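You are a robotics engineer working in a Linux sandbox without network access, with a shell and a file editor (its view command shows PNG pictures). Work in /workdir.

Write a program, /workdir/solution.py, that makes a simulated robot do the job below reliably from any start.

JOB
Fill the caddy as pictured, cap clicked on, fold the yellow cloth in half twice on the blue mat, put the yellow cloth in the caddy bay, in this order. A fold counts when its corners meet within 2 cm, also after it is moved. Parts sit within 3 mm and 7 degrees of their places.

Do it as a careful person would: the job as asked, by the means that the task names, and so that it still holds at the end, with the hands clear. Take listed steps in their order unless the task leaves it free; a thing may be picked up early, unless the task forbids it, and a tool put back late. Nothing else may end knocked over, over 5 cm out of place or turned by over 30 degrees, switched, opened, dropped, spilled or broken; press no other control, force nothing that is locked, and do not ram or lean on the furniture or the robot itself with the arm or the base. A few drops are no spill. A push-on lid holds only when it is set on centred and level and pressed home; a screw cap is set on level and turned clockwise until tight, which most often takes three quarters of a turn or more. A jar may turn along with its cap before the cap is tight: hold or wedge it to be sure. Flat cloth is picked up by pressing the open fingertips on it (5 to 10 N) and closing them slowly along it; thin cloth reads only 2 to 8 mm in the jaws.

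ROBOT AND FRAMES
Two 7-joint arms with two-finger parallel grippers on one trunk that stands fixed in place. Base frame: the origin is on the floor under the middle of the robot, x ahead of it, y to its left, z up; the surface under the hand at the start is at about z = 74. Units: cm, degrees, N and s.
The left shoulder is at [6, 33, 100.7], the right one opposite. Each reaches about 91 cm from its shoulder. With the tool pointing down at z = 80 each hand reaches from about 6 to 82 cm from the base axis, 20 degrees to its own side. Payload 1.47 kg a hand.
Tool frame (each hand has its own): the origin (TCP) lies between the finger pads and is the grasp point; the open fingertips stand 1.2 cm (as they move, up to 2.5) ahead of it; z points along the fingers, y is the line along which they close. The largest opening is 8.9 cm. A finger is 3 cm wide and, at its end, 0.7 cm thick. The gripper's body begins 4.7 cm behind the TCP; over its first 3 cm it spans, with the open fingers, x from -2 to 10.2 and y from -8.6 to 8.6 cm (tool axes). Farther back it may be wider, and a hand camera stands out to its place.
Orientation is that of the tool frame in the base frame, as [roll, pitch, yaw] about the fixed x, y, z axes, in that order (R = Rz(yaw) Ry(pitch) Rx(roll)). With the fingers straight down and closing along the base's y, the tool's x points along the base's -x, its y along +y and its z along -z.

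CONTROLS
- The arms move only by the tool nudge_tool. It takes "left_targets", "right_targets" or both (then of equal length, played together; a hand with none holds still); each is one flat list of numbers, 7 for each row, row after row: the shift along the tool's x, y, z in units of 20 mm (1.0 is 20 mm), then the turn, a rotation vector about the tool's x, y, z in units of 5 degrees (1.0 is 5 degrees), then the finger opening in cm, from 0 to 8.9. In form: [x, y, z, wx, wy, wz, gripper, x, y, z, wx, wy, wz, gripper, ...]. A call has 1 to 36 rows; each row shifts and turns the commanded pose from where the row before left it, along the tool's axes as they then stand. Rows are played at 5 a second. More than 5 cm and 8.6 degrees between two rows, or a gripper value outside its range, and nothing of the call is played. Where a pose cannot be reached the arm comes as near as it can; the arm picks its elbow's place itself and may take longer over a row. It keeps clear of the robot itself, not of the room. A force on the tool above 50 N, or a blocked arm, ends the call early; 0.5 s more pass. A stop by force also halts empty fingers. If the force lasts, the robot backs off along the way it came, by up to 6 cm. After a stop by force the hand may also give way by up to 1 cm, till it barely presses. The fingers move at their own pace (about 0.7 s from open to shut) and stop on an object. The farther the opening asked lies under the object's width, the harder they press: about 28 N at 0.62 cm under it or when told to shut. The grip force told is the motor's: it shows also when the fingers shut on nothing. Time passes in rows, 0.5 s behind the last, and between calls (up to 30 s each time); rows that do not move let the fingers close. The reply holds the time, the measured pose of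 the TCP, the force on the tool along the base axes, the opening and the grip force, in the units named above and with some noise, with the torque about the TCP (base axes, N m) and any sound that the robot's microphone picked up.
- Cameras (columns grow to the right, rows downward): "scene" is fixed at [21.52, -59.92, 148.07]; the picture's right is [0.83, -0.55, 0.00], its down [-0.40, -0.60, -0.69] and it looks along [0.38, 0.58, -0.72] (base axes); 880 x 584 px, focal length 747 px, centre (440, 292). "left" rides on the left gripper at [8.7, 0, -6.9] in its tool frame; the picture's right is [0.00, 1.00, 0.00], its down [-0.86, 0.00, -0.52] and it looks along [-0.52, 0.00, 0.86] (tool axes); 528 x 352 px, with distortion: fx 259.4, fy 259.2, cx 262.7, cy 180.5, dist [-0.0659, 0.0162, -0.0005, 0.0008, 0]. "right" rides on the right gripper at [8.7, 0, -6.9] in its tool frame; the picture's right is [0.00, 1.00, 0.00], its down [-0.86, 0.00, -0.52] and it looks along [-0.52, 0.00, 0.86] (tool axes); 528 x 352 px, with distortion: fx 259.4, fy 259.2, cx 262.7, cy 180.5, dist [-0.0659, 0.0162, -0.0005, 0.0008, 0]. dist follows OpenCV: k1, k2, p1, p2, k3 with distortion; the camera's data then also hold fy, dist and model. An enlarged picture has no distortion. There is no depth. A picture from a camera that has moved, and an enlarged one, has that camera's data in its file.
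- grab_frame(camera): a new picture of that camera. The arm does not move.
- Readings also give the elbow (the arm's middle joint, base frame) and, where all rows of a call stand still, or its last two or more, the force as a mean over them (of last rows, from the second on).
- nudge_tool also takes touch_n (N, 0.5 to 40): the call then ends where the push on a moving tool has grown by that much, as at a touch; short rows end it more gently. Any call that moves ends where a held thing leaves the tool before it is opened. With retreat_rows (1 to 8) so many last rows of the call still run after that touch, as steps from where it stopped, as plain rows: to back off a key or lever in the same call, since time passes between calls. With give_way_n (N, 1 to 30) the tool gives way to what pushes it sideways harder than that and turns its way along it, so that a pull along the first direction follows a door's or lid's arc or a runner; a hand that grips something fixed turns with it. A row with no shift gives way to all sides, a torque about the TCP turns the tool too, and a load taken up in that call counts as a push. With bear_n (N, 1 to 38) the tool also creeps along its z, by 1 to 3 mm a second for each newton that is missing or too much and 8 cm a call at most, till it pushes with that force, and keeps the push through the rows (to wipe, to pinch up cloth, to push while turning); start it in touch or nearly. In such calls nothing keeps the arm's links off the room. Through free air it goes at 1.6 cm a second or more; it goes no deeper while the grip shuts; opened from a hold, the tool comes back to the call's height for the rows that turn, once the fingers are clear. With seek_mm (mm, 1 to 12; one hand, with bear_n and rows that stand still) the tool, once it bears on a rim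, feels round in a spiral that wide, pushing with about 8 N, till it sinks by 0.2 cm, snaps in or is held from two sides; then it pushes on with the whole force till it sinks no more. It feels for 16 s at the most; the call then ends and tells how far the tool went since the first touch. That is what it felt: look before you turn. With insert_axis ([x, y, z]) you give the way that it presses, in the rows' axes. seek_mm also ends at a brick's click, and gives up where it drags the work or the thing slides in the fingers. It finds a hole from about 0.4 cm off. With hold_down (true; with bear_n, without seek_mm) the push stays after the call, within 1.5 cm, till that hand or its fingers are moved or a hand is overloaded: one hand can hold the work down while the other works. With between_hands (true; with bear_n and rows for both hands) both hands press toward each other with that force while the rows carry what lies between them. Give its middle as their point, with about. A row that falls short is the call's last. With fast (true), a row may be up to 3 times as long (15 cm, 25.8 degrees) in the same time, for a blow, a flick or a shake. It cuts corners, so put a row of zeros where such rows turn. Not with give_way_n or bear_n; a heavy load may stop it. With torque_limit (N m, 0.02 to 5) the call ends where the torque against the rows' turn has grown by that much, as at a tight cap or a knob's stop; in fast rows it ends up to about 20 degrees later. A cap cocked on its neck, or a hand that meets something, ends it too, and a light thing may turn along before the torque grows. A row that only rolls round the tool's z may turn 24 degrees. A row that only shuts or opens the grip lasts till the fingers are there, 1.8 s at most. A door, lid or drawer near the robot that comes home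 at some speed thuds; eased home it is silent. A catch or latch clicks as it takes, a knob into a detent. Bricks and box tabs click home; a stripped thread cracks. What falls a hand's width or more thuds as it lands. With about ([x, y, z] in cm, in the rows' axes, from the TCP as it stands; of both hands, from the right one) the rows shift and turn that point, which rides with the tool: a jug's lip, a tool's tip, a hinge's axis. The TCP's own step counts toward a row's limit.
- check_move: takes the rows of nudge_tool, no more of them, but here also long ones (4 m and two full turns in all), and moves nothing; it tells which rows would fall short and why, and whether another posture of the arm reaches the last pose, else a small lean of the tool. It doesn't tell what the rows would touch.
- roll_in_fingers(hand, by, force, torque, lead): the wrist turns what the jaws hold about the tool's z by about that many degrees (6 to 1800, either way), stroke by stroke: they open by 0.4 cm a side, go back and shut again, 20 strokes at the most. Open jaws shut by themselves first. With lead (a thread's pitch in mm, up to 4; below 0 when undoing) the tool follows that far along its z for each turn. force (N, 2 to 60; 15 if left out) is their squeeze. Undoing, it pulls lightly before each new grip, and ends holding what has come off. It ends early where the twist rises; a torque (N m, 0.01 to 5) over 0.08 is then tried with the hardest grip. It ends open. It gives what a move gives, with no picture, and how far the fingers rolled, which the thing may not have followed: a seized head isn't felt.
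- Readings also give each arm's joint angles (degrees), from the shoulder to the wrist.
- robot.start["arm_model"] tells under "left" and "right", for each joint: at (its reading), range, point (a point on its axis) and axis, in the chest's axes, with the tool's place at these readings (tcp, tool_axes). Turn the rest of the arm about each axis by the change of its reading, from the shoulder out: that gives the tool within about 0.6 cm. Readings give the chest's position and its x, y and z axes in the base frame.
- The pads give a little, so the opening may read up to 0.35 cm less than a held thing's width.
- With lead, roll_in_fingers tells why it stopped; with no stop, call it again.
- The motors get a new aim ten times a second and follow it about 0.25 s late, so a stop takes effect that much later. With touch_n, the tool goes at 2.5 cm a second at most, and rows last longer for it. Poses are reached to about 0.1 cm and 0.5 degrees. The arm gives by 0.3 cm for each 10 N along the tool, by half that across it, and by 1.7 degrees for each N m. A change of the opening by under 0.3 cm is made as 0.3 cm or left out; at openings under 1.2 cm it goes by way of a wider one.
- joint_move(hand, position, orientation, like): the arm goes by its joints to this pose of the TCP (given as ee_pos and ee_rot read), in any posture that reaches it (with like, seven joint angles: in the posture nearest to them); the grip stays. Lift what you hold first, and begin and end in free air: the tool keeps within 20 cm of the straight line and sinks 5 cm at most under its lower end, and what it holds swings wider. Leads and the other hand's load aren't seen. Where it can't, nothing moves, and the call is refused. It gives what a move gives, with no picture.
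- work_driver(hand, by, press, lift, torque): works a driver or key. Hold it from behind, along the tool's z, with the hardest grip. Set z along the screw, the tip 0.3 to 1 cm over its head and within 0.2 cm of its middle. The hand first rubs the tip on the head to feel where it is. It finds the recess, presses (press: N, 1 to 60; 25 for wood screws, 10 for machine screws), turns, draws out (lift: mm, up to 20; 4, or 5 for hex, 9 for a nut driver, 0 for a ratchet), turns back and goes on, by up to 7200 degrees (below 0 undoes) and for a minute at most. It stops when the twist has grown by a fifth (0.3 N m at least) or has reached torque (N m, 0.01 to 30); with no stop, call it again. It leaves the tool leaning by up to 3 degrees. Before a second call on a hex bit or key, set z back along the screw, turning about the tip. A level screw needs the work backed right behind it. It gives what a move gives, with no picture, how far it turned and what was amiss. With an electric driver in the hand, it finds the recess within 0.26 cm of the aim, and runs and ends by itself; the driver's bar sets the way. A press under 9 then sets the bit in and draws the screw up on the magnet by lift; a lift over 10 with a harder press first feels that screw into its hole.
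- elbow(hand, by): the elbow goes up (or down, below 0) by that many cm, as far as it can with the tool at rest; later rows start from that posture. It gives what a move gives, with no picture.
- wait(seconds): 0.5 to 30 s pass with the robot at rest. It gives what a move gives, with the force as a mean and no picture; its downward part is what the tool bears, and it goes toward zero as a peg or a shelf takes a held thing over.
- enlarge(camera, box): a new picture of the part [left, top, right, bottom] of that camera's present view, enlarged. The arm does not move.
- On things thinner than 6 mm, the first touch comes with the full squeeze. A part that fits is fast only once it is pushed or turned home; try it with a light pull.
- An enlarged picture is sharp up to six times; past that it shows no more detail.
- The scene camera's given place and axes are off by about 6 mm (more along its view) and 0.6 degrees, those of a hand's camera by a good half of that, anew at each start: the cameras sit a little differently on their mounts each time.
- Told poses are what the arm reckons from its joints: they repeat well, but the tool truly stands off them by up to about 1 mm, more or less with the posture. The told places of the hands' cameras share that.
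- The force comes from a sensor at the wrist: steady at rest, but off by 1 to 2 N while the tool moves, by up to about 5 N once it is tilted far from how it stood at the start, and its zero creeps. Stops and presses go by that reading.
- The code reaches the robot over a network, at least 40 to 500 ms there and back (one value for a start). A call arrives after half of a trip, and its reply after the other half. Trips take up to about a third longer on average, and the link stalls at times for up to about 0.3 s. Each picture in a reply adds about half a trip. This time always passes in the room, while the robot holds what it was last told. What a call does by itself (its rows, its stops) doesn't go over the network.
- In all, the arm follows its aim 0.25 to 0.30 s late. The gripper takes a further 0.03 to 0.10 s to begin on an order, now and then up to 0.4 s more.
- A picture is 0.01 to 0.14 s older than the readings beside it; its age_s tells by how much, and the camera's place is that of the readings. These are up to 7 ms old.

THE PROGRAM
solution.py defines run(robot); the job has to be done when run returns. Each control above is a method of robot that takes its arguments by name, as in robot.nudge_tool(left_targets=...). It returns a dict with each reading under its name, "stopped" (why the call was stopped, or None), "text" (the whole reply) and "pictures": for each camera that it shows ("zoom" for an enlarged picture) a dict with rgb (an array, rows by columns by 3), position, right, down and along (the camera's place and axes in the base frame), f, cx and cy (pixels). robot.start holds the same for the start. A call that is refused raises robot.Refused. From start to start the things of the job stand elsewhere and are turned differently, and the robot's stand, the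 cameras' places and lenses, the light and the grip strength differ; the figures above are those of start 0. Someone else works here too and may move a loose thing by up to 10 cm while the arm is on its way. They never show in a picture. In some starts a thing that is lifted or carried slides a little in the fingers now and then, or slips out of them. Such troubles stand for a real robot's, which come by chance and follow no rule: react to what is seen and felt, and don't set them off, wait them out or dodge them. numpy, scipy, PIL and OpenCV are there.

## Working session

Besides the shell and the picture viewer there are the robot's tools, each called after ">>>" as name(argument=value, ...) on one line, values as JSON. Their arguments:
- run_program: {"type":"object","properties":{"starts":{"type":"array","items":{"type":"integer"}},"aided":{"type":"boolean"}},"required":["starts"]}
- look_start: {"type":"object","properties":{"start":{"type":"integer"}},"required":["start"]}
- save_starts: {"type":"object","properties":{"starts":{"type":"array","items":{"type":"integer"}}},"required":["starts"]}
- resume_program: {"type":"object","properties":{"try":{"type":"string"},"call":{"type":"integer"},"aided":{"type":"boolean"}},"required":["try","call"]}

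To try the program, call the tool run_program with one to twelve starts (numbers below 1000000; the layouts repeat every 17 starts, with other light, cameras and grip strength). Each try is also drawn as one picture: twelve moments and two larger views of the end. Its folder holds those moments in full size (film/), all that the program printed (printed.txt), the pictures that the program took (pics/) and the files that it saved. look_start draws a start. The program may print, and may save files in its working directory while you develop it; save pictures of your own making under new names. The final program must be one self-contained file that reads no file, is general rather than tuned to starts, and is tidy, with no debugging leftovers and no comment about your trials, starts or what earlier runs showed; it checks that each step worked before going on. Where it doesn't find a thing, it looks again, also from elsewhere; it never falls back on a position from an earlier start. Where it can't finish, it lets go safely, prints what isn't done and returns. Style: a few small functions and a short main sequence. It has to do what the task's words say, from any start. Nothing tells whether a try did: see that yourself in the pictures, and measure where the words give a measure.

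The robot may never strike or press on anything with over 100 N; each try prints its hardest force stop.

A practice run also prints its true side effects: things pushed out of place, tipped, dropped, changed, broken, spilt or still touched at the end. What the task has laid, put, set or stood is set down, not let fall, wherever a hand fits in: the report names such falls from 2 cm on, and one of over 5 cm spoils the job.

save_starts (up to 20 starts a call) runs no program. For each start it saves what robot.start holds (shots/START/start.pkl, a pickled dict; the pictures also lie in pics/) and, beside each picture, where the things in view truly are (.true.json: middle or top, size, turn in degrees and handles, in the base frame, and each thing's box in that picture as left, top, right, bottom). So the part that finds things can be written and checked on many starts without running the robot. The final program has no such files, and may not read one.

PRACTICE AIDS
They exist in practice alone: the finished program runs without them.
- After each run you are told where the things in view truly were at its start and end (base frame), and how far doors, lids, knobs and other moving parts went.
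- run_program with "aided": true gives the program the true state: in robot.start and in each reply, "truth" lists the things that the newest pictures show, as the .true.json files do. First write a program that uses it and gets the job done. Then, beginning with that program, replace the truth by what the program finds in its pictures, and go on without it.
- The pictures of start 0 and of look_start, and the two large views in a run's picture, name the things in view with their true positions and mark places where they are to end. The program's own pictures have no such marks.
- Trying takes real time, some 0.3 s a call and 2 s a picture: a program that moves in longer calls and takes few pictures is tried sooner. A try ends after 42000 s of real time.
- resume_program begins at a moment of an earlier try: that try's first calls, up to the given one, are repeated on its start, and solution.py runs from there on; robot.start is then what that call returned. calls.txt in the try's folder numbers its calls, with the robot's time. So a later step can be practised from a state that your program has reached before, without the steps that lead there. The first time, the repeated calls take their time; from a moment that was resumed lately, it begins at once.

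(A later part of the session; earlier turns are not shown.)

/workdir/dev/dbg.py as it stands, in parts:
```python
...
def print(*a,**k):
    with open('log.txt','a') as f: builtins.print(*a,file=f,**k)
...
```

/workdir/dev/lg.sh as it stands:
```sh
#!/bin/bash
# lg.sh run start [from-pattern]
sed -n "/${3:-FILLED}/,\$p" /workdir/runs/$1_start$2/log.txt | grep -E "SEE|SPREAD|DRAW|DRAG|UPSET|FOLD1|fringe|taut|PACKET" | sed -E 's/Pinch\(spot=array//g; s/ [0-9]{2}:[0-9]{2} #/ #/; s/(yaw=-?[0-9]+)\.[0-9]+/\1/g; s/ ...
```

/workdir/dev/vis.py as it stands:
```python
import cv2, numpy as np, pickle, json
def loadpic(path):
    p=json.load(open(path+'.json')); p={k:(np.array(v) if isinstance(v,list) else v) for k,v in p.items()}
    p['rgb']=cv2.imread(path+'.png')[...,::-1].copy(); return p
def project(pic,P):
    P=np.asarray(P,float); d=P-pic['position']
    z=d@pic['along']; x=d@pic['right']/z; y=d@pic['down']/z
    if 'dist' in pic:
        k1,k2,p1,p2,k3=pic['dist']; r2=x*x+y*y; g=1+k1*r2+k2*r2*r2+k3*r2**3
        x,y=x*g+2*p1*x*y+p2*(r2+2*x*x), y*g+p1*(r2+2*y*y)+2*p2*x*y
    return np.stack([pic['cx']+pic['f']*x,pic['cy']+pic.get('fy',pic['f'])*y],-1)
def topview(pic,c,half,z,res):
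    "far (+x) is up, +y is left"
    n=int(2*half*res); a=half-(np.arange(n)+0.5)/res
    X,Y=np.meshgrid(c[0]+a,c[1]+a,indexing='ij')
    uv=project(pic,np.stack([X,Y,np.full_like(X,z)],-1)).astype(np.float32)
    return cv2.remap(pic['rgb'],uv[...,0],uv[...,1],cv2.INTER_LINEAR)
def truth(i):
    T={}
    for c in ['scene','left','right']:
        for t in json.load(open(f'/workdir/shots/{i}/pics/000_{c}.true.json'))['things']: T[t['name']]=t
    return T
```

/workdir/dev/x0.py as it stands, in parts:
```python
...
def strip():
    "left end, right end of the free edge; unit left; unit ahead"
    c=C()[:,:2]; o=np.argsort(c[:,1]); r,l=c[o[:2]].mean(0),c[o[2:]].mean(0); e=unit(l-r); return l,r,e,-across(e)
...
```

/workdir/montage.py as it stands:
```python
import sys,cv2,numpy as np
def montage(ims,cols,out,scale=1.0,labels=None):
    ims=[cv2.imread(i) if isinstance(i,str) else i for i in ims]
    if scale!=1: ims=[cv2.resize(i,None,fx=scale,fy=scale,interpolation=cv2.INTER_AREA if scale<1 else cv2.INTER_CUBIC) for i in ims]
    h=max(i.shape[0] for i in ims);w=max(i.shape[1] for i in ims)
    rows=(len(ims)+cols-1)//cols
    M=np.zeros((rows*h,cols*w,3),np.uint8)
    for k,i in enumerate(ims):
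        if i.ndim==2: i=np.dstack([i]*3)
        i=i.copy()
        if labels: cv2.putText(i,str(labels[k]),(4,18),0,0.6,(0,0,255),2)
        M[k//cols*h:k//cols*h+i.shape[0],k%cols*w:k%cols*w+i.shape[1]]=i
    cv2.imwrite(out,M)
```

```bash
cd /workdir; ls runs/048_start56; head -c 9000 runs/048_start56/log.txt
```

```text
calls.txt
film
film.png
log.txt
pics
printed.txt
solution.py
CAL [ 64.77 -13.25 -92.85  -0.06  -0.23  -0.08   0.18  -0.24  -0.07  -0.26   0.36] 0.8880522088353414
  note putty pot [1.3  1.29 1.3  1.3  1.29 1.3 ] [ 44.89 -10.21  74.  ] [0. 0. 1.] [[44.9, -10.1, 76.1], -86.0, 0]
  note swab tube [1.1  1.16 1.03 1.15 1.18 1.18] [ 50.55 -27.77  74.  ] [0. 0. 1.] [[50.4, -27.8, 78.0], -115.0, 0]
  note dust brush [1.27 1.19 1.26 1.24 1.25 1.22] [ 46.19 -22.43  74.  ] [0. 0. 1.] [[46.2, -22.3, 78.4], -58.0, 0]
  note screen spray [1.13 1.17 1.03 0.   0.85 1.25] [ 43.59 -29.37  74.  ] [0. 0. 1.] [[43.5, -29.3, 79.3], 145.0, 0]
  note spray cap [1.3 1.3 1.3 1.3 1.3 1.3] [ 44.21 -16.39  74.  ] [0. 0. 1.] [[44.2, -16.3, 75.4], 38.0, 0]
LAYOUT 5 {'rounds': 12, 'attempts': 2} edge 39.72499999999997
##  sim 39.0 10:05:36
  note putty pot [1.3] [ 44.92 -10.21  74.  ] [0. 0. 1.] [[44.9, -10.1, 76.1], -86.0, 0]
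  note putty pot [1.3] [ 44.9  -10.15  74.  ] [0. 0. 1.] [[44.9, -10.1, 76.1], -86.0, 0]
PLAN putty pot Grasp(score=1.0491378820746284, point=array([ 44.9 , -10.15,  79.2 ]), yaw=60.0, lean=array([ 7.5 , 12.99]), opening=6.5) Grasp(score=0.5719027226708724, point=array([ 74.02, -20.3 ,  79.61]), yaw=-40.00000000000001, lean=array([11.49, -9.64]), opening=5.4) 5.2
WAY [9.1 9.2 9.2 9.2 9.2 9.2 9.1 9.1 9.1 9.1 9.1 9.1 9.1]
  held 4.61 [ 0.03 -0.06  0.03] [-0.1  0.3  0. ]
OVER True [ 64.73 -13.3  -92.83  -0.03  -0.23] [[64.8, -13.2, 75.3], -93.0, 0] [[74.1, -20.2, 79.9], 174.0, 0] [ 74.   -20.25  83.05] #10
  down [0.05 0.06 0.  ] [-0.6 -0.2  0.4] True
SEATED putty pot 1.29 [0.02 0.   0.  ] [ 74.05 -20.35  74.41] [[74.0, -20.3, 76.5], 174.0, 0] 72.7
  note swab tube [1.1] [ 50.35 -27.88  74.  ] [0. 0. 1.] [[50.4, -27.8, 78.0], -115.0, 0]
  note swab tube [1.22] [ 50.51 -27.82  74.  ] [0. 0. 1.] [[50.4, -27.8, 78.0], -115.0, 0]
PLAN swab tube Grasp(score=0.9567262703631954, point=array([ 50.51, -27.82,  80.3 ]), yaw=-10.00000000000002, lean=array([14.77, -2.6 ]), opening=4.4) Grasp(score=1.0195045179657212, point=array([ 74.3 , -15.01,  80.71]), yaw=59.99999999999999, lean=array([ 7.5 , 12.99]), opening=3.3) 6.3
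WAY [10.2 10.2 10.3 10.3 10.3 10.3 10.2 10.2 10.2 12.2 12.2 12.2 12.2]
  held 2.48 [0.   0.01 0.06] [-0.3 -0.1  0.1]
OVER True [ 64.81 -13.3  -92.88  -0.04  -0.26] [[64.8, -13.2, 75.3], -93.0, 0] [[74.3, -15.1, 83.8], -45.0, 0] [ 74.32 -14.97  86.1 ] #15
  down [ 0.05 -0.01  0.05] [0.1 0.1 0.4] True
SEATED swab tube 1.19 [0.   0.02 0.  ] [ 74.37 -15.15  74.41] [[74.4, -15.1, 78.4], -45.0, 0] 105.0
  note dust brush [1.27] [ 46.25 -22.41  74.  ] [0. 0. 1.] [[46.2, -22.3, 78.4], -58.0, 0]
  note dust brush [1.23] [ 46.25 -22.41  74.  ] [0. 0. 1.] [[46.2, -22.3, 78.4], -58.0, 0]
PLAN dust brush Grasp(score=0.9405136112024697, point=array([ 46.25, -22.41,  83.  ]), yaw=39.99999999999999, lean=array([19.15, 16.07]), opening=3.9000000000000004) Grasp(score=0.8593152173905687, point=array([ 74.52, -11.18,  83.41]), yaw=70.0, lean=array([ 8.55, 23.49]), opening=2.8) 9
WAY [12.9 13.  13.  13.  13.  13.  12.9 12.9 12.9 12.9 12.9 12.9 12.9]
  held 2.09 [-0.01 -0.01  0.05] [0.7 0.2 1.8]
OVER True [ 65.11 -13.42 -93.12  -0.02  -0.06] [[65.1, -13.3, 75.3], -93.0, 0] [[73.6, -12.7, 80.8], -31.0, 28] [ 74.46 -11.07  86.81] #20
  down [ 0.04 -0.02 -0.54] [1.2 1.3 2.7] False
SEATED dust brush 0 [-1.2 -1.2  0. ] [ 75.16 -13.01  74.42] [[72.7, -13.8, 76.7], -5.0, 93] 134.2
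SEATED dust brush 0 [-1.2 -1.2  0. ] [ 75.14 -13.05  74.4 ] [[72.7, -13.8, 76.7], -5.0, 93] 139.7
SEATED dust brush 0 [-1.2 -1.2  0. ] [ 75.14 -13.04  74.41] [[72.7, -13.8, 76.7], -5.0, 93] 143.1
SEATED dust brush 0 [-1.2 -1.2  0. ] [ 75.13 -13.    74.42] [[72.7, -13.8, 76.7], -5.0, 93] 148.4
  note dust brush [1.17] [ 72.32 -16.24  74.4 ] [0. 0. 1.] [[72.7, -13.8, 76.7], -5.0, 93]
  note dust brush [0.98] [ 72.69 -14.45  74.65] [ 0.24 -0.05  0.97] [[72.7, -13.8, 76.7], -5.0, 93]
ROLL dust brush [0.19 0.98 0.  ] Grasp(score=0.5876477109352275, point=array([ 74.41, -13.73,  84.41]), yaw=70.0, lean=array([ 6.84, 18.79]), opening=0)
  note dust brush [1.26] [ 72.77 -17.54  75.45] [0.12 0.99 0.  ] [[72.7, -13.8, 76.7], -5.0, 93]
  note dust brush [1.01] [ 71.71 -17.75  75.45] [0.15 0.99 0.  ] [[72.7, -13.8, 76.7], -5.0, 93]
ROLL dust brush [-0.99  0.15  0.  ] Grasp(score=-0.08405209907360034, point=array([ 72.84, -11.72,  79.11]), yaw=-9.999999999999986, lean=array([ 9.85, -1.74]), opening=0)
  note dust brush [1.18] [ 73.13 -12.98  75.45] [-0.07 -1.    0.  ] [[72.7, -13.8, 76.2], 3.0, 102]
  note dust brush [0.97] [ 71.95 -16.82  74.79] [ 0.37 -0.04  0.93] [[72.7, -13.8, 76.2], 3.0, 102]
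STAND dust brush 0 Grasp(score=0.07682448003267807, point=array([ 70.95, -16.72,  79.5 ]), yaw=-5.600000000000026, lean=array([59.71, -5.85]), opening=3.1) Grasp(score=1.1496641973448902, point=array([54.33,  6.01, 77.85]), yaw=119.99999999999999, lean=array([ 4.  , -6.93]), opening=3.1)
WAY [14.8 14.8 11.   9.4  9.4  9.4  9.3  9.2  9.1  8.9  8.6  8.4  8. ]
UPSET the hand met something [ 71.1  -16.54  79.9 ] [[72.7, -13.8, 76.2], 3.0, 102]
SEATED dust brush 0 [-1.2 -1.2  0. ] [ 75.12 -13.02  74.41] [[72.7, -13.8, 76.2], 3.0, 102] 230.8
SEATED dust brush 0 [-1.2 -1.2  0. ] [ 75.13 -13.03  74.4 ] [[72.7, -13.8, 76.2], 3.0, 102] 236.2
SEATED dust brush 0 [-1.2 -1.2  0. ] [ 75.15 -13.02  74.41] [[72.7, -13.8, 76.2], 3.0, 102] 239.6
SEATED dust brush 0 [-1.2 -1.2  0. ] [ 75.16 -13.01  74.42] [[72.7, -13.8, 76.2], 3.0, 102] 245.0
  note dust brush [1.11] [ 72.41 -16.24  74.4 ] [0. 0. 1.] [[72.7, -13.8, 76.2], 3.0, 102]
  note dust brush [0.99] [ 72.08 -17.82  78.4 ] [ 0.14  0.93 -0.34] [[72.7, -13.8, 76.2], 3.0, 102]
ROLL dust brush [-0.99  0.15  0.  ] Grasp(score=0.6547712276723716, point=array([ 71.27, -13.63,  80.58]), yaw=7.105427357601002e-15, lean=array([45.,  0.]), opening=0)
  note dust brush [0.62 1.17] [ 73.96 -12.34  75.45] [ 0.01 -1.    0.  ] [[72.7, -13.8, 76.2], 3.0, 102]
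  note dust brush [1.04] [ 71.47 -17.84  75.45] [0.23 0.97 0.  ] [[72.7, -13.8, 76.2], 3.0, 102]
ROLL dust brush [-0.97  0.23  0.  ] Grasp(score=0.11339901337874238, point=array([ 73.11, -11.69,  79.11]), yaw=-3.552713678800501e-15, lean=array([10.,  0.]), opening=0)
  note dust brush [1.18] [ 74.03 -12.22  75.45] [ 0.02 -1.    0.  ] [[72.7, -13.8, 76.2], 3.0, 102]
  note dust brush [1.] [ 71.98 -16.9   74.79] [ 0.37 -0.03  0.93] [[72.7, -13.8, 76.2], 3.0, 102]
STAND dust brush 0 Grasp(score=0.10880582958551244, point=array([ 70.97, -16.82,  79.5 ]), yaw=-4.53333333333333, lean=array([59.81, -4.74]), opening=3.1) Grasp(score=1.1496641973448902, point=array([54.33,  6.01, 77.85]), yaw=120.0, lean=array([ 4.  , -6.93]), opening=3.1)
WAY [14.8 14.8 11.   9.4  9.4  9.4  9.3  9.2  9.1  8.9  8.6  8.4  8. ]
UPSET the hand met something [ 71.04 -16.88  79.99] [[72.7, -13.7, 76.2], 3.0, 102]
SEATED dust brush 0 [-1.2 -1.2  0. ] [ 75.19 -13.02  74.43] [[72.7, -13.7, 76.2], 3.0, 102] 332.8
SEATED dust brush 0 [-1.2 -1.2  0. ] [ 75.18 -13.02  74.42] [[72.7, -13.7, 76.2], 3.0, 102] 338.3
SEATED dust brush 0 [-1.2 -1.2  0. ] [ 75.18 -13.03  74.43] [[72.7, -13.7, 76.2], 3.0, 102] 341.7
SEATED dust brush 0 [-1.2 -1.2  0. ] [ 75.18 -13.01  74.44] [[72.7, -13.7, 76.2], 3.0, 102] 347.2
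  note dust brush [1.26] [ 72.51 -17.95  75.45] [0.12 0.99 0.  ] [[72.7, -13.7, 76.2], 3.0, 102]
  note dust brush [1.01] [ 72.1  -18.    77.26] [ 0.15  0.97 -0.21] [[72.7, -13.7, 76.2], 3.0, 102]
ROLL dust brush [-0.99  0.15  0.  ] Grasp(score=0.4735347137580313, point=array([ 72.02, -13.64,  80.14]), yaw=-10.000000000000018, lean=array([29.54, -5.21]), opening=0)
  note dust brush [1.15] [ 72.44 -16.16  74.4 ] [0. 0. 1.] [[72.8, -13.8, 76.2], 3.0, 102]
  note dust brush [1.06] [ 71.7  -17.84  75.45] [0.16 0.99 0.  ] [[72.8, -13.8, 76.2], 3.0, 102]
ROLL dust brush [-0.99  0.16  0.  ] Grasp(score=-0.09949808910146236, point=array([ 72.93, -11.66,  79.11]), yaw=7.105427357601002e-15, lean=array([10.,  0.]), opening=0)
  note dust brush [1.2] [ 72.83 -17.73  75.45] [0.13 0.99 0.  ] [[72.8, -13.7, 76.2], 3.0, 102]
  note dust brush [1.03] [ 72.24 -18.02  77.26] [ 0.13  0.97 -0.21] [[72.8, -13.7, 76.2], 3.0, 102]
ROLL dust brush [-0.99  0.14  0.  ] Grasp(score=0.4630532199660805, point=array([ 72.33, -13.69,  80.14]), yaw=-10.000000000000036, lean=array([24.62, -4.34]), opening=0)
Not done: filling the caddy; folding the cloth twice and laying it in the bay (the dust brush is not in its place)
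```

View /workdir/runs/048_start56/film.png

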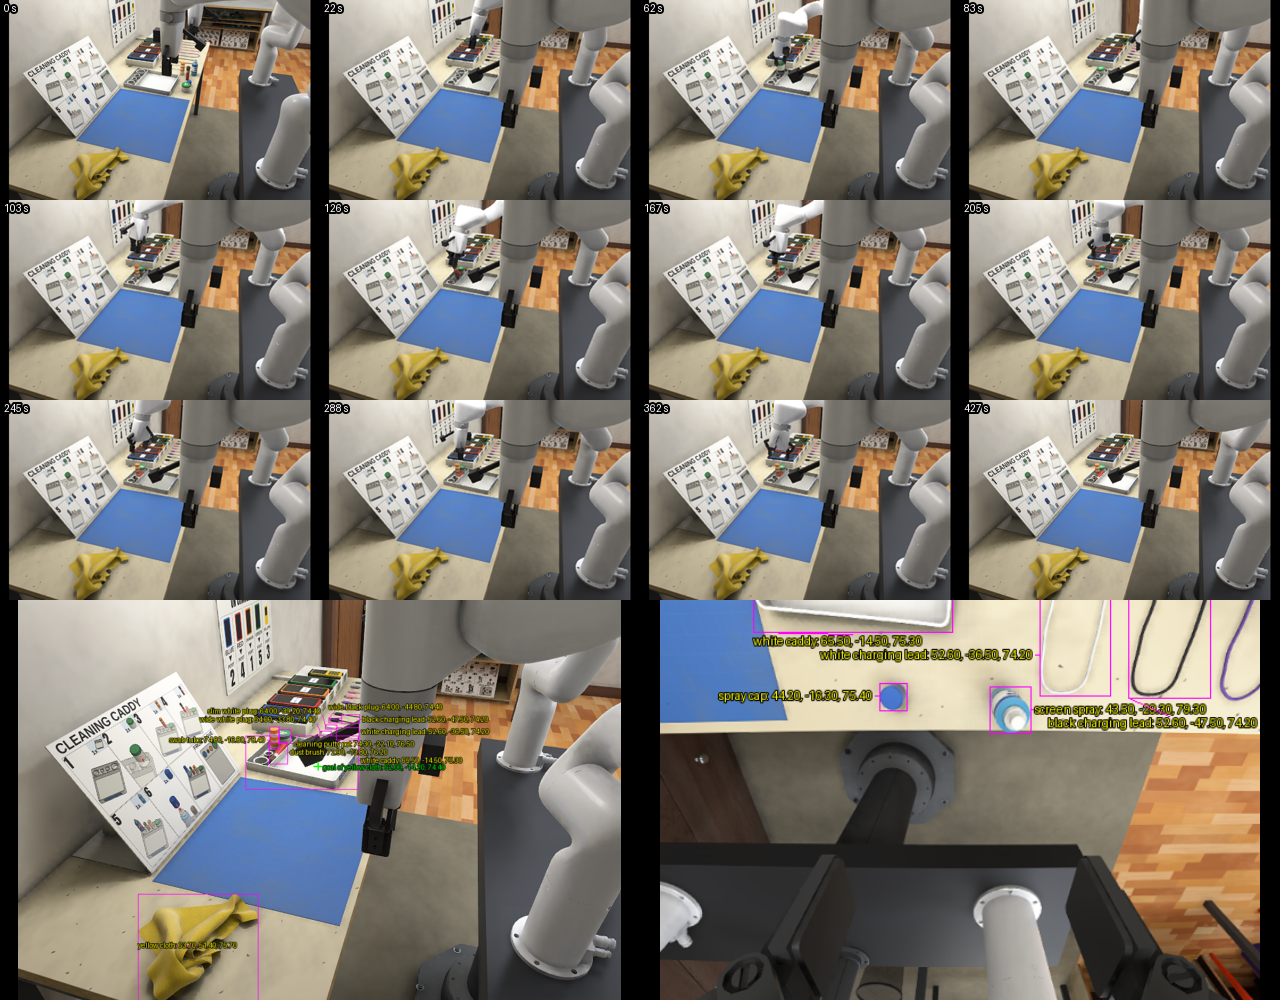

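```bash
cd /workdir; ls runs/048_start56/pics | grep png | sed -n 15,34p | tr '\n' ' '; cat dev/seq.py; cat dev/dbg.py dev/x0.py; sed -n 60,80p runs/048_start56/calls.txt | cut -c1-200
```

```text
040_right.png 043_right.png 045_right.png 048_right.png 055_right.png 061_right.png 063_right.png 066_right.png 068_right.png 075_right.png 081_right.png 083_right.png 086_right.png 088_right.png 091_right.png 093_right.png 095_right.png 103_right.png 105_right.png 107_right.png import sys,glob,re; sys.path.insert(0,'/workdir'); sys.path.insert(0,'/workdir/dev')
from vis import *
from montage import montage
# usage: seq.py run starts first cols px [half] [montage cols]: top views of the cloth pictures (first<0: from the end)
run=sys.argv[1]; cols=int(sys.argv[4]); first=int(sys.argv[3]); px=int(sys.argv[5]); half=float(sys.argv[6]) if len(sys.argv)>6 else 19; ims=[];lab=[]
for s in sys.argv[2].split(','):
    d=f'/workdir/runs/{run}_start{s}'; fs=[f for f in sorted(glob.glob(d+'/pics/*.png')) if '/000_' not in f and f.endswith(('left.png','right.png'))]
    log=open(d+'/log.txt').read(); see=re.findall(r'SEE \[\s*(\S+)\s+(\S+?)\s*\]',log)
    ids=re.findall(r'SEE .* #(\d+)',log)
    row=list(zip([fs[int(i)] for i in ids] if ids else fs[7:],see))[first:][:cols]
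    for f,c in row: ims.append(topview(loadpic(f[:-4]),np.array(c,float),half,74.2,px/half/2)[:px,:px,::-1].copy()); lab.append(s+':'+f.split('/')[-1][:3])
    if len(sys.argv)<=7:
        for _ in range(cols-len(row)): ims.append(ims[-1]*0); lab.append('')
montage(ims,int(sys.argv[7]) if len(sys.argv)>7 else cols,'/workdir/tmp/m.png',1,lab)

import builtins, time
np.set_printoptions(precision=2, suppress=True, linewidth=250, legacy='1.25')
def print(*a,**k):
    with open('log.txt','a') as f: builtins.print(*a,file=f,**k)
_TRUTH={}; NPIC=[-1]; ROUNDS=[0]
def _spy(robot):
    class R:
        start=robot.start; Refused=robot.Refused
        def __getattr__(s,n):
            def f(**k):
                r=getattr(robot,n)(**k)
                if n=='grab_frame' and k['camera']!='scene': NPIC[0]+=1
                for t in r.get('truth') or []: _TRUTH[t['name']]=t
                if r.get('stopped') and 'as much as was asked' not in r['stopped']: print('   !!',r['time'],r['stopped'][:110])
                for l in r.get('text','').split('\n'):
                    if l.startswith('heard') or 'out of reach' in l or 'short' in l: print('   !!',r.get('time'),l[:150])
                return r
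            return f
    for t in robot.start.get('truth') or []: _TRUTH[t['name']]=t
    return R()
def truth(arms,name):
    for n,t in _TRUTH.items():
        if name in n: return [t.get('centre') or t.get('top'),t.get('yaw'),t.get('tilt')]
def own(arms):
    t=_TRUTH.get('yellow cloth')
    if not t: return ''
    c=np.array(t['own_corners']); d=c[:,None]-c
    return '|'+' '.join('%.1f,%.1f,%.1f'%(p[0],p[1],p[2]-74) for p in c)+'| gap %.1f/%.1f'%(length(d[...,:2]).max(),length(d).max())
PARAM={}
def C(): return np.array(_TRUTH['yellow cloth']['own_corners'])
def W(arms,hands=HANDS): return ' '.join('%s w%.2f f%.0f Fz%.0f'%(h[0],arms.width(h),arms.reply[h+'_finger_force'],arms.force(h)[2]) for h in hands)
def strip():
    "left end, right end of the free edge; unit left; unit ahead"
    c=C()[:,:2]; o=np.argsort(c[:,1]); r,l=c[o[:2]].mean(0),c[o[2:]].mean(0); e=unit(l-r); return l,r,e,-across(e)
def tipat(q,z,yaw,lean,w=3):
    axes=tool_axes(yaw,lean); return at(q,z+1.5*abs(axes[2,0]))-axes[:,2]*fingertip(w)
def stamp(arms,s=''): print('##',s,'sim',arms.reply['time'],time.strftime('%H:%M:%S'))
def zoom(arms,h,box=(174,190,354,310)): arms.robot.enlarge(camera=h,box=list(box))
60 128.0 s nudge_tool
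61 130.3 s nudge_tool
62 132.6 s nudge_tool
63 134.2 s nudge_tool
64 134.4 s grab_frame
65 139.7 s nudge_tool
66 139.9 s grab_frame
67 143.1 s nudge_tool
68 143.3 s grab_frame
69 148.4 s nudge_tool
70 148.6 s grab_frame
71 153.3 s nudge_tool
72 153.5 s grab_frame
73 157.0 s nudge_tool
74 157.2 s grab_frame
75 160.6 s nudge_tool
76 160.7 s grab_frame
77 166.7 s nudge_tool
78 168.6 s nudge_tool
79 170.8 s nudge_tool
80 172.9 s nudge_tool
```

```bash
cd /workdir; tail -5 runs/048_start62/log.txt | cut -c1-400; echo; tail -8 runs/048_start62/calls.txt | cut -c1-260; grep -n "CAL\|LAYOUT" runs/048_start62/log.txt
```

```text
SEATED spray cap 1.29 [-0.04  0.    0.  ] [ 84.49 -21.41  82.91] [[84.5, -21.3, 84.2], -56.0, 0] 207.4
  press [ 84.45 -21.61  88.39] [-1.7 -0.3 17.5] False [[84.9, -21.3, 84.2], -56.0, 2]
   !! 217.9 stopped in row 9 (right hand): the arm was blocked (hand on something outside); the commanded pose is now the 
   !! 217.9 heard: snap
Not done: filling the caddy; folding the cloth twice and laying it in the bay (stopped in row 9 (right hand): the arm was blocked (hand on something outside); the commanded pose is now the measured one)

101 207.4 s nudge_tool
102 207.6 s grab_frame
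103 210.4 s nudge_tool
104 212.4 s nudge_tool
105 214.9 s nudge_tool
106 217.9 s nudge_tool
107 219.0 s nudge_tool
108 221.7 s nudge_tool
1:CAL [ 74.72 -28.41 -89.98   0.01  -0.14  -0.17  -0.27  -0.45   0.17  -0.19  -0.06] 0.8900602409638555
7:LAYOUT 11 {'rounds': 12, 'attempts': 2} edge 49.72499999999997
```

```bash
cd /workdir; grep -n "spray cap\|press\|OVER\|down\|seek\|!!\|PLAN" runs/048_start62/log.txt | tail -22 | cut -c1-330; python3 - <<'E'
import cv2,numpy as np
fs=['runs/048_start56/pics/061_right.png','runs/048_start56/pics/063_right.png','runs/048_start56/pics/055_right.png','runs/048_start56/pics/075_right.png']
import glob
print(sorted(glob.glob('runs/048_start56/pics/0[4-7]*png')))
ims=[cv2.imread(f) for f in fs]
cv2.imwrite('tmp/m.png',np.vstack([np.hstack(ims[:2]),np.hstack(ims[2:])]))
E
```

```text
19:PLAN swab tube Grasp(score=0.7528549674043618, point=array([ 53.37, -27.66,  82.  ]), yaw=110.0, lean=array([-10.26,  28.19]), opening=4.4) Grasp(score=0.875238389689916, point=array([ 84.29, -29.74,  82.43]), yaw=20.0, lean=array([28.19, 10.26]), opening=3.3) 8
22:OVER True [ 74.74 -28.5  -90.07  -0.33  -0.11] [[74.7, -28.3, 75.3], -90.0, 0] [[84.4, -29.7, 81.8], -66.0, 0] [ 84.31 -29.81  85.84] #15
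23:  down [ 0.01  0.08 -0.06] [0.4 0.  0.6] True
27:PLAN dust brush Grasp(score=0.7478771563604127, point=array([ 56.2 , -32.07,  83.  ]), yaw=30.0, lean=array([38.97, 22.5 ]), opening=3.9000000000000004) Grasp(score=0.2536580380141934, point=array([ 84.39, -25.8 ,  83.44]), yaw=49.99999999999999, lean=array([28.93, 34.47]), opening=2.8) 9
30:OVER True [ 74.83 -28.43 -90.08  -0.33  -0.  ] [[74.8, -28.3, 75.3], -90.0, 0] [[84.4, -25.7, 82.2], -70.0, 1] [ 84.48 -25.88  86.85] #20
31:  down [ 0.03  0.02 -0.03] [ 0.6 -0.3  0.7] True
35:PLAN screen spray Grasp(score=0.8490376968479101, point=array([ 62.73, -43.5 ,  82.4 ]), yaw=20.000000000000007, lean=array([32.89, 11.97]), opening=5.2) Grasp(score=-0.12880509678270968, point=array([ 84.38, -21.35,  82.84]), yaw=3.552713678800501e-15, lean=array([35.,  0.]), opening=4.1) 8.4
38:OVER True [ 74.82 -28.52 -89.98  -0.25  -0.01] [[74.8, -28.3, 75.3], -90.0, 0] [[84.6, -21.4, 84.1], -46.0, 0] [ 84.51 -21.44  87.24] #25
39:  down [ 0.03 -0.02 -0.04] [0.6 0.2 0.2] True
41:  note spray cap [1.29] [ 55.07 -37.38  74.  ] [0. 0. 1.] [[55.0, -37.2, 75.4], -67.0, 0]
42:  note spray cap [1.29] [ 55.01 -37.34  74.  ] [0. 0. 1.] [[55.0, -37.2, 75.4], -67.0, 0]
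44:PLAN spray cap Grasp(score=0.8401162544276968, point=array([ 55.01, -37.34,  77.3 ]), yaw=19.999999999999986, lean=array([32.89, 11.97]), opening=4.4) Grasp(score=0.8331873328223034, point=array([ 84.49, -21.4 ,  86.04]), yaw=29.99999999999999, lean=array([30.31, 17.5 ]), opening=3.3) 3.3
47:OVER False [ 74.87 -28.48 -90.26  -0.22  -0.  ] [[74.9, -28.3, 75.3], -90.0, 0] [[84.5, -21.3, 87.8], -57.0, 0] [ 84.43 -21.4   89.77] #30
48:OVER False [ 74.87 -28.48 -90.26  -0.22  -0.  ] [[74.9, -28.3, 75.3], -90.0, 0] [[84.6, -21.3, 91.1], -56.0, 0] [ 84.58 -21.41  92.95] #31
49:OVER True [ 74.9  -28.54 -90.36  -0.21   0.  ] [[74.9, -28.3, 75.3], -90.0, 0] [[76.4, -27.2, 91.2], -56.0, 0] [ 76.31 -27.26  93.01] #32
50:  down [-0.01 -0.03  0.01] [0.5 0.  1.1] True
51:  press [ 84.66 -21.46  86.06] [-2.9 -0.1 13.3] False [[84.7, -21.4, 84.2], -56.0, 0]
52:  press [ 84.9  -21.48  86.  ] [-6.  -0.1 24. ] False [[85.0, -21.3, 84.1], -56.0, 0]
53:SEATED spray cap 1.29 [-0.04  0.    0.  ] [ 84.49 -21.41  82.91] [[84.5, -21.3, 84.2], -56.0, 0] 207.4
54:  press [ 84.45 -21.61  88.39] [-1.7 -0.3 17.5] False [[84.9, -21.3, 84.2], -56.0, 2]
55:   !! 217.9 stopped in row 9 (right hand): the arm was blocked (hand on something outside); the commanded pose is now the 
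56:   !! 217.9 heard: snap
['runs/048_start56/pics/040_right.png', 'runs/048_start56/pics/043_right.png', 'runs/048_start56/pics/045_right.png', 'runs/048_start56/pics/048_right.png', 'runs/048_start56/pics/055_right.png', 'runs/048_start56/pics/061_right.png', 'runs/048_start56/pics/063_right.png', 'runs/048_start56/pics/066_right.png', 'runs/048_start56/pics/068_right.png', 'runs/048_start56/pics/075_right.png']
```

View /workdir/tmp/m.png

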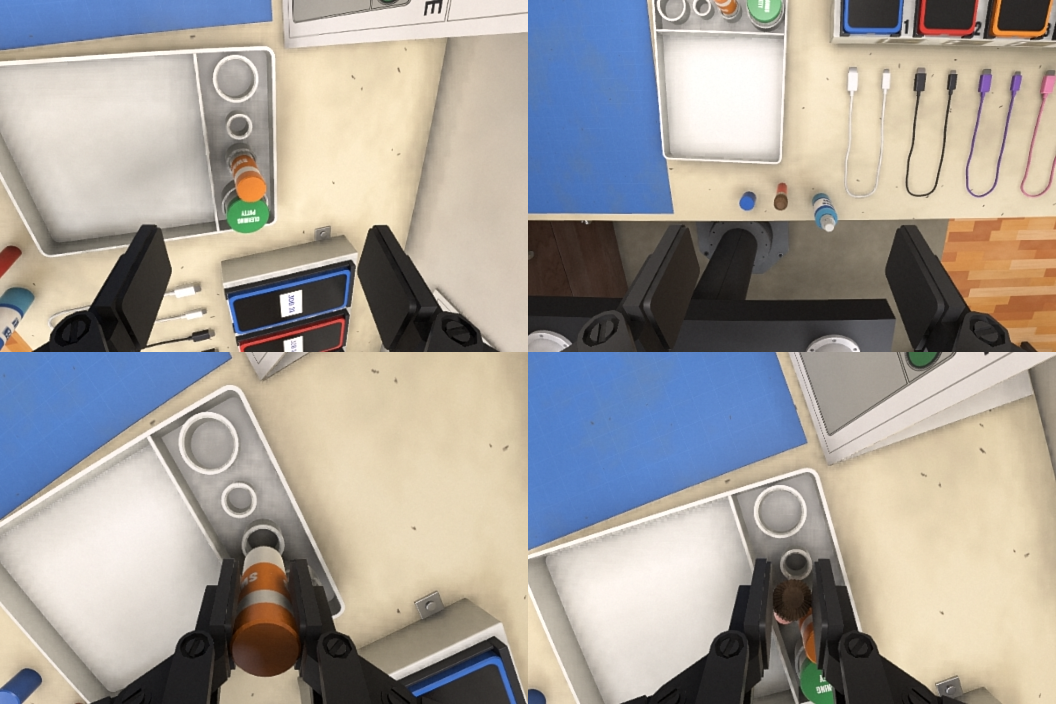

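```bash
cd /workdir; cat > dev/slides.py <<'E'
import glob,re,numpy as np
H={'putty pot':4.2,'swab tube':8,'dust brush':8.8,'screen spray':10.6,'spray cap':2.8}
n=0;rows=[]
for f in sorted(glob.glob('runs/*/log.txt')):
    part=hold=None; first=True
    for l in open(f):
        m=re.match(r'PLAN (\w+ \w+) .* ([\d.]+)$',l.strip())
        if m: part,hold,first=m[1],float(m[2]),True
        m=re.match(r'OVER \w+ \[.*?\] \[\[.*?\].*?\] \[\[(\S+), (\S+), (\S+)\], (\S+), (\S+)\] \[\s*(\S+)\s+(\S+)\s+(\S+?)\s*\]',l)
        if m and part and first:
            first=False
            try: v=[float(x) for x in m.groups()]
            except: continue
            dz=v[2]-(v[7]-hold+H[part]/2); n+=1
            if abs(dz)>0.35 or v[4]>3: print(f[5:-8],part,hold,'dz %.1f dxy %.1f tilt %d'%(dz,np.hypot(v[0]-v[5],v[1]-v[6]),v[4]))
print(n)
E
python3 dev/slides.py; cat dev/sum.sh; grep -h "  down" runs/04[3-8]*/log.txt | grep False
```

```text
043_start15 dust brush 9.0 dz -0.4 dxy 0.1 tilt 0
043_start15 screen spray 6.8 dz -0.5 dxy 0.1 tilt 0
043_start28 putty pot 4.9 dz -0.6 dxy 0.1 tilt 1
044_start17 spray cap 3.3 dz 0.1 dxy 0.1 tilt 180
044_start17 spray cap 3.3 dz 0.0 dxy 0.1 tilt 180
044_start17 spray cap 3.3 dz 0.1 dxy 0.1 tilt 180
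044_start17 spray cap 3.3 dz 0.1 dxy 0.1 tilt 180
044_start17 spray cap 3.3 dz 0.1 dxy 0.0 tilt 179
044_start17 spray cap 3.3 dz 0.0 dxy 0.0 tilt 179
044_start17 spray cap 3.3 dz -0.0 dxy 0.1 tilt 180
044_start17 spray cap 3.3 dz -0.1 dxy 0.1 tilt 179
044_start20 screen spray 6.8 dz -0.4 dxy 0.1 tilt 0
044_start27 putty pot 5.2 dz -13.5 dxy 35.0 tilt 89
044_start27 dust brush 5.6 dz -13.3 dxy 30.3 tilt 0
044_start27 screen spray 8.4 dz -10.7 dxy 32.6 tilt 0
047_start0 dust brush 9.0 dz -1.3 dxy 1.3 tilt 2
047_start12 spray cap 3.3 dz -0.2 dxy 0.6 tilt 91
047_start12 spray cap 3.3 dz -0.2 dxy 0.2 tilt 90
047_start12 spray cap 3.3 dz -0.2 dxy 0.1 tilt 90
047_start12 spray cap 3.3 dz -0.0 dxy 0.2 tilt 89
047_start12 spray cap 3.3 dz -0.1 dxy 0.1 tilt 90
047_start12 spray cap 3.3 dz -0.2 dxy 0.2 tilt 90
047_start16 spray cap 3.3 dz -0.1 dxy 0.6 tilt 89
047_start16 spray cap 3.3 dz 0.0 dxy 0.1 tilt 89
047_start16 spray cap 3.3 dz -0.0 dxy 0.2 tilt 89
047_start16 spray cap 3.3 dz 0.1 dxy 0.1 tilt 89
047_start16 spray cap 3.3 dz -0.0 dxy 0.1 tilt 89
047_start2 spray cap 3.3 dz -0.1 dxy 0.2 tilt 89
047_start2 spray cap 3.3 dz -0.2 dxy 0.1 tilt 90
047_start2 spray cap 3.3 dz -0.2 dxy 0.1 tilt 90
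047_start2 spray cap 3.3 dz -0.2 dxy 0.2 tilt 90
047_start2 spray cap 3.3 dz -0.1 dxy 0.2 tilt 90
047_start2 spray cap 3.3 dz -0.1 dxy 0.1 tilt 90
047_start2 spray cap 3.3 dz -0.1 dxy 0.2 tilt 90
047_start2 spray cap 3.3 dz -0.2 dxy 0.2 tilt 90
048_start56 dust brush 9.0 dz -1.4 dxy 1.8 tilt 28
241
#!/bin/bash
# sum.sh run: one block per start
for d in /workdir/runs/$1_start*; do echo "== ${d##*start} $(grep -o 'LAYOUT [0-9]*' $d/log.txt) rounds $(grep -cE '^(SPREAD|DRAW|DRAG)' $d/log.txt) $(grep -E 'skew|fringe' $d/log.txt | sed -E 's/\|.*\| gap/g/; s/ +/ /g' | tr '\n' ';') $(grep -E '^(Not done|The hands)' $d/log.txt | sed -E 's/.*\(/END (/')"; grep -E "^UPSET" $d/log.txt | sed -E 's/; the commanded pose is now the measured one//; s/\|.*\| gap/g/' | cut -c1-170; done
  down [ 0.04 -0.05 -0.1 ] [-1.8 -0.6  5.3] False
  down [ 0.14 -0.02 -0.08] [-1.1  0.3  4.9] False
  down [ 0.06  0.   -0.06] [-0.2 -0.3  4.7] False
  down [ 0.09 -0.01  0.01] [-0.1 -0.2  4.8] False
  down [ 0.05 -0.05 -0.18] [-2.1 -0.5  5.2] False
  down [ 0.09 -0.04 -0.13] [-2.5 -1.5  5. ] False
  down [ 0.06  0.   -0.21] [-1.1 -1.   4.1] False
  down [-0.04  0.01 -0.21] [-0.8 -0.3  4.1] False
  down [ 0.18  0.   -0.08] [-2.5 -0.6  4.4] False
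  down [ 0.04 -0.02 -0.54] [1.2 1.3 2.7] False
  down [ 0.05  0.03 -0.08] [-1.7 -0.6  5.2] False
  down [ 0.04 -0.02 -0.12] [-0.8  0.2  5.1] False
```

```bash
cd /workdir; dev/lg.sh 048 57 | cut -c1-200 | head -120
```

```text
 SEE 58.76 29.46 area 216 w 19.19 d 17.74 full 0.63 turn 15.4 212.8 #36
DRAG 58.28, 22.1 , yaw=23, 0., 0. 41.38 -2.78
 SEE 50.65 13.07 area 281 w 28.61 d 15.95 full 0.61 turn 9.4 230.3 #37
SPREAD -60 doubt 0.57 48.72, 24.21, yaw=83, 0., 0., 46.11, 0.42, yaw=16, 0., 0. 90, 90 23.93
UPSET stopped in row 11 right hand: the held thing left the tool; the commanded pose is now the measured one l w0.84 f23 Fz-0 r w0.09 f0 Fz-1 
 SEE 55.7 12.28 area 289 w 32.00 d 14.40 full 0.62 turn -20.7 267.8 #38
SPREAD -60 doubt -1.26 63.46, 19.38, yaw=56, 0., 0., 47.77, 0.85, yaw=-1, 0., 0. 90, 90 24.28
UPSET the cloth is not in the fingers l w0.00 f19 Fz0 r w0.23 f28 Fz-1 
 SEE 53.9 11.61 area 303 w 31.20 d 15.42 full 0.62 turn -36.9 296.3 #39
DRAW left 58.32, 25.01, yaw=27, 0., 0.
 SEE 51.92 8.99 area 201 w 20.73 d 13.02 full 0.74 turn -3.2 324.7 #40
SPREAD -60 doubt 2.98 55.43, 16.61, yaw=20, 0., 0., 48.35, -0.2 , yaw=49, 0., 0. 90, 90 18.24
UPSET the cloth is not in the fingers l w0.00 f23 Fz0 r w0.35 f28 Fz-1 
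 SEE 51.56 8.57 area 209 w 22.91 d 12.71 full 0.71 turn 0.5 351.1 #41
SPREAD -60 doubt 0.04 52.59, 18.17, yaw=114, 0., 0., 47.26, -0.74, yaw=38, 0., 0. 90, 90 19.64
 taut 21.5 
 SEE 61.46 9.86 area 270 w 23.52 d 20.01 full 0.57 turn 9.1 385.6 #42
DRAW left 68.67, 20.11, yaw=8, 0., 0.
 SEE 56.51 10.42 area 272 w 24.20 d 17.93 full 0.62 turn -5.4 412.3 #43
SPREAD -60 doubt 1.85 64.3, 20. , yaw=-14, 0., 0., 48.47, 2.3 , yaw=37, 0., 0. 90, 90 23.74
 taut 25.56 
 SEE 63.56 13.17 area 425 w 28.72 d 24.67 full 0.59 turn -27.2 449.1 #44
 SEE 63.47 13.11 area 422 w 28.64 d 24.65 full 0.59 turn -27.2 450.6 #45
SPREAD 180 doubt 0.45 68.57, 23.57, yaw=48, 0., 0., 48.95, 5.94, yaw=65, 0., 0. 90, 90 26.38
 taut 26.81 
 SEE 62.39 13.29 area 302 w 29.55 d 18.31 full 0.55 turn -9.7 486.2 #46
 SEE 62.3 13.39 area 296 w 29.27 d 18.09 full 0.55 turn -10.4 487.5 #47
DRAW left 66.46, 24.27, yaw=-45, 0., 0.
 SEE 56.07 9.61 area 287 w 26.99 d 15.88 full 0.66 turn -15.1 522.0 #48
SPREAD -60 doubt -1.01 63.23, 16.32, yaw=59, 0., 0., 50.11, -0.26, yaw=5, 0., 0. 90, 90 21.13
 taut 22.36 
 SEE 60.34 10.89 area 678 w 29.26 d 27.21 full 0.85 turn 17.8 556.7 #49
 SEE 59.49 10.41 area 669 w 29.08 d 25.44 full 0.90 turn 16.7 558.0 #50
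SPREAD 180 doubt -2.54 46.34, 20.41, yaw=99, 0., 0., 53.8 , -5.19, yaw=106, 0., 0. 90, 90 26.66
 taut 26.45 
 SEE 54.77 12.06 area 739 w 29.68 d 26.30 full 0.94 turn 0.2 593.7 #51
```

```bash
cd /workdir; for s in 58 51; do echo == $s; sed -n '/^PACKET/,$p' runs/048_start$s/log.txt | sed -E 's/ +/ /g' | cut -c1-260 | head -22; done
```

```text
== 58
PACKET pose [47.62 9.93 -1.16] strip 29.827521630241705 14.745400795079528 extent [ 0.5 -7.53] [15.59 7.39] |62.6,2.4,1.0 62.8,2.1,0.4 62.4,2.7,0.3 61.8,2.4,0.2| gap 1.0/1.1
 fringe 0.36 |62.6,2.4,1.0 62.8,2.1,0.4 62.4,2.7,0.3 61.8,2.4,0.2| gap 1.0/1.1
SLIDE [55.66 9.77] -0.5567550659179688 [45.72 11.27] -89.44324493408203 [55.81 9.83 76.34 89.2 0.2 0.3 ]
 SEE [45.73 11.37] area 218 w 15.13 d 14.91 full 0.967 turn 0.5 |38.6,4.2,1.0 38.3,3.9,0.4 38.9,4.4,0.3 38.6,5.0,0.2| gap 1.1/1.2 650.7 10:51 #49
SLIDE [45.73 11.37] 0.525676965713501 [39.95 11.37] -0.525676965713501 [45.8 11.32 76.32 90.7 0.2 -0.2 ]
 SEE [40.1 11.41] area 220 w 15.25 d 15.10 full 0.953 turn 0.0 |33.0,4.3,0.6 32.9,4.0,-0.2 33.5,4.4,-0.4 33.4,5.0,-0.8| gap 1.1/1.6 674.4 10:53 #51
EDGE right 8.413255587529676 45 |33.0,4.3,0.6 32.9,4.0,-0.2 33.5,4.4,-0.4 33.4,5.0,-0.8| gap 1.1/1.6
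 under [ 0.8 0.3 -0.5] |33.9,4.3,1.6 32.8,4.2,1.6 33.4,4.6,1.2 33.3,5.1,1.3| gap 1.1/1.1
 gripped r w0.44 f27 Fz-0 |34.2,4.3,2.4 33.2,4.2,2.6 33.6,4.5,2.0 33.6,5.1,1.8| gap 1.0/1.3
 freed r w0.44 f28 Fz-1 |36.3,4.2,5.5 35.2,4.1,5.6 35.7,4.5,5.0 35.6,5.0,5.0| gap 1.1/1.2
 over r w0.44 f28 Fz-0 [ 58.9 -29.79 104.18 0.6 0.1 -0.1 ] |54.6,-30.1,28.9 54.7,-29.5,30.0 55.2,-29.5,29.3 55.7,-29.4,29.2| gap 1.3/1.3 [ 57.63 -23.64 90.53 -0.18 -0.21]
 caddy True [ 57.58 -23.63 90.52 -0.18 -0.21] [[57.5, -23.6, 75.3], 91.0, 0]
 laid r w0.44 f28 Fz0 [ 58.81 -18.14 78.31 0.26 0.32 -24.3 ] |54.5,-19.1,3.4 54.7,-17.7,3.9 55.1,-18.0,3.2 55.7,-18.1,3.1| gap 1.6/1.6
 SEE [ 61.15 -23.79] area 219 w 15.13 d 15.28 full 0.948 turn -7.2 |54.8,-17.2,2.1 54.7,-16.0,1.9 55.1,-16.2,0.8 55.8,-15.4,0.5| gap 2.1/2.6 711.5 10:57 #53
BAY off [-0.2 -0.04] inward [0.2 0.04] |54.8,-17.2,2.1 54.7,-16.0,1.9 55.1,-16.2,0.8 55.8,-15.4,0.5| gap 2.1/2.6
 fringe 1.23 |54.8,-17.2,2.1 54.7,-16.0,1.9 55.1,-16.2,0.8 55.8,-15.4,0.5| gap 2.1/2.6
DONE |54.8,-17.2,2.1 54.7,-16.0,1.9 55.1,-16.2,0.8 55.8,-15.4,0.5| gap 2.1/2.6
## sim 711.5 10:57:58
== 51
PACKET pose [47.24 17.8 -0.34] strip 29.90027535174203 14.748303674344369 extent [ 0.57 -7.43] [15.41 7.33] |62.8,11.7,1.2 62.5,10.9,1.6 62.5,10.3,0.4 62.1,10.4,0.2| gap 1.5/1.8
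 fringe 1.10 |62.8,11.7,1.2 62.5,10.9,1.6 62.5,10.3,0.4 62.1,10.4,0.2| gap 1.5/1.8
SLIDE [55.21 17.7 ] 0.0 [45.52 19.2 ] -90.0 [55.22 17.7 76.34 90. -0.2 0.1 ]
 SEE [45.16 19.09] area 212 w 14.90 d 14.78 full 0.961 turn 1.4 |39.6,11.5,1.1 38.8,11.7,1.6 38.2,11.7,0.4 38.4,12.1,0.2| gap 1.4/1.6 489.6 10:39 #46
SLIDE [45.16 19.09] 1.364882469177246 [39.75 19.09] -1.364882469177246 [45.13 19.12 76.34 91.4 -0.1 -0. ]
 SEE [40.03 19.13] area 213 w 15.03 d 14.92 full 0.951 turn 0.7 |34.4,11.6,0.8 33.5,11.7,1.1 33.3,11.8,-0.6 33.4,12.2,-0.7| gap 1.2/1.9 509.6 10:40 #48
EDGE right 16.04811983775586 45 |34.4,11.6,0.8 33.5,11.7,1.1 33.3,11.8,-0.6 33.4,12.2,-0.7| gap 1.2/1.9
 under [2.8 0.1 0.7] |34.6,11.6,1.6 34.0,11.7,2.2 33.1,11.8,1.4 33.3,12.2,1.2| gap 1.5/1.5
 gripped r w0.44 f28 Fz2 |34.7,11.6,1.7 34.1,11.7,2.4 33.3,11.9,1.8 33.4,12.4,1.4| gap 1.5/1.6
 freed r w0.44 f28 Fz1 |36.8,11.6,4.8 36.2,11.8,5.5 35.4,11.9,4.9 35.5,12.3,4.7| gap 1.5/1.5
 over r w0.44 f28 Fz1 [ 62.43 -14.73 104.21 97.9 -0.05 0.4 ] |63.4,-19.1,28.2 63.5,-18.9,29.0 62.4,-19.0,29.2 62.4,-18.6,29.0| gap 1.1/1.4 [55.54 -9.82 7.98 -0.78 0.6 ]
 caddy True [55.51 -9.95 7.84 -0.77 0.6 ] [[55.6, -10.0, 75.4], 8.0, 0]
 laid r w0.44 f28 Fz0 [ 50.83 -16.43 78.4 97.8 23.48 3.22] |52.3,-20.7,2.6 51.9,-20.6,3.7 51.0,-20.5,3.4 51.1,-20.1,3.0| gap 1.3/1.5
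 SEE [ 56.19 -13.1 ] area 216 w 14.96 d 15.07 full 0.957 turn 5.7 |51.5,-21.0,1.4 50.7,-21.1,2.0 49.4,-21.0,0.7 49.2,-20.6,0.6| gap 2.3/2.5 542.2 10:44 #50
BAY off [0.19 0.14] inward [0.19 0.14] |51.5,-21.0,1.4 50.7,-21.1,2.0 49.4,-21.0,0.7 49.2,-20.6,0.6| gap 2.3/2.5
 fringe 1.71 |51.5,-21.0,1.4 50.7,-21.1,2.0 49.4,-21.0,0.7 49.2,-20.6,0.6| gap 2.3/2.5
UPSET the cloth does not lie folded in the bay l w8.88 f0 Fz0 r w8.88 f0 Fz0 |51.5,-21.0,1.4 50.7,-21.1,2.0 49.4,-21.0,0.7 49.2,-20.6,0.6| gap 2.3/2.5
 SEE [ 56.18 -13.13] area 218 w 14.97 d 15.16 full 0.959 turn 5.1 |51.5,-21.0,1.4 50.7,-21.1,2.0 49.4,-21.0,0.7 49.2,-20.6,0.6| gap 2.3/2.5 549.9 10:44 #51
DRAW right Pinch(spot=array([61.96, -7.91]), yaw=1.7729566838082143, lean=array([0., 0.]))
 pinched r w0.24 f4 Fz1 |51.8,-20.3,1.3 50.7,-20.6,2.0 49.3,-20.8,0.7 49.1,-20.4,0.6| gap 2.7/2.8
 SEE [50.48 15.7 ] area 177 w 13.33 d 17.61 full 0.754 turn -28.7 |50.0,7.6,0.6 53.0,15.5,0.2 46.4,21.8,0.6 41.5,18.3,0.3| gap 14.6/14.6 575.6 10:47 #52
DRAW left Pinch(spot=array([47.32, 19.35]), yaw=3.7951264367341224, lean=array([0., 0.]))
```

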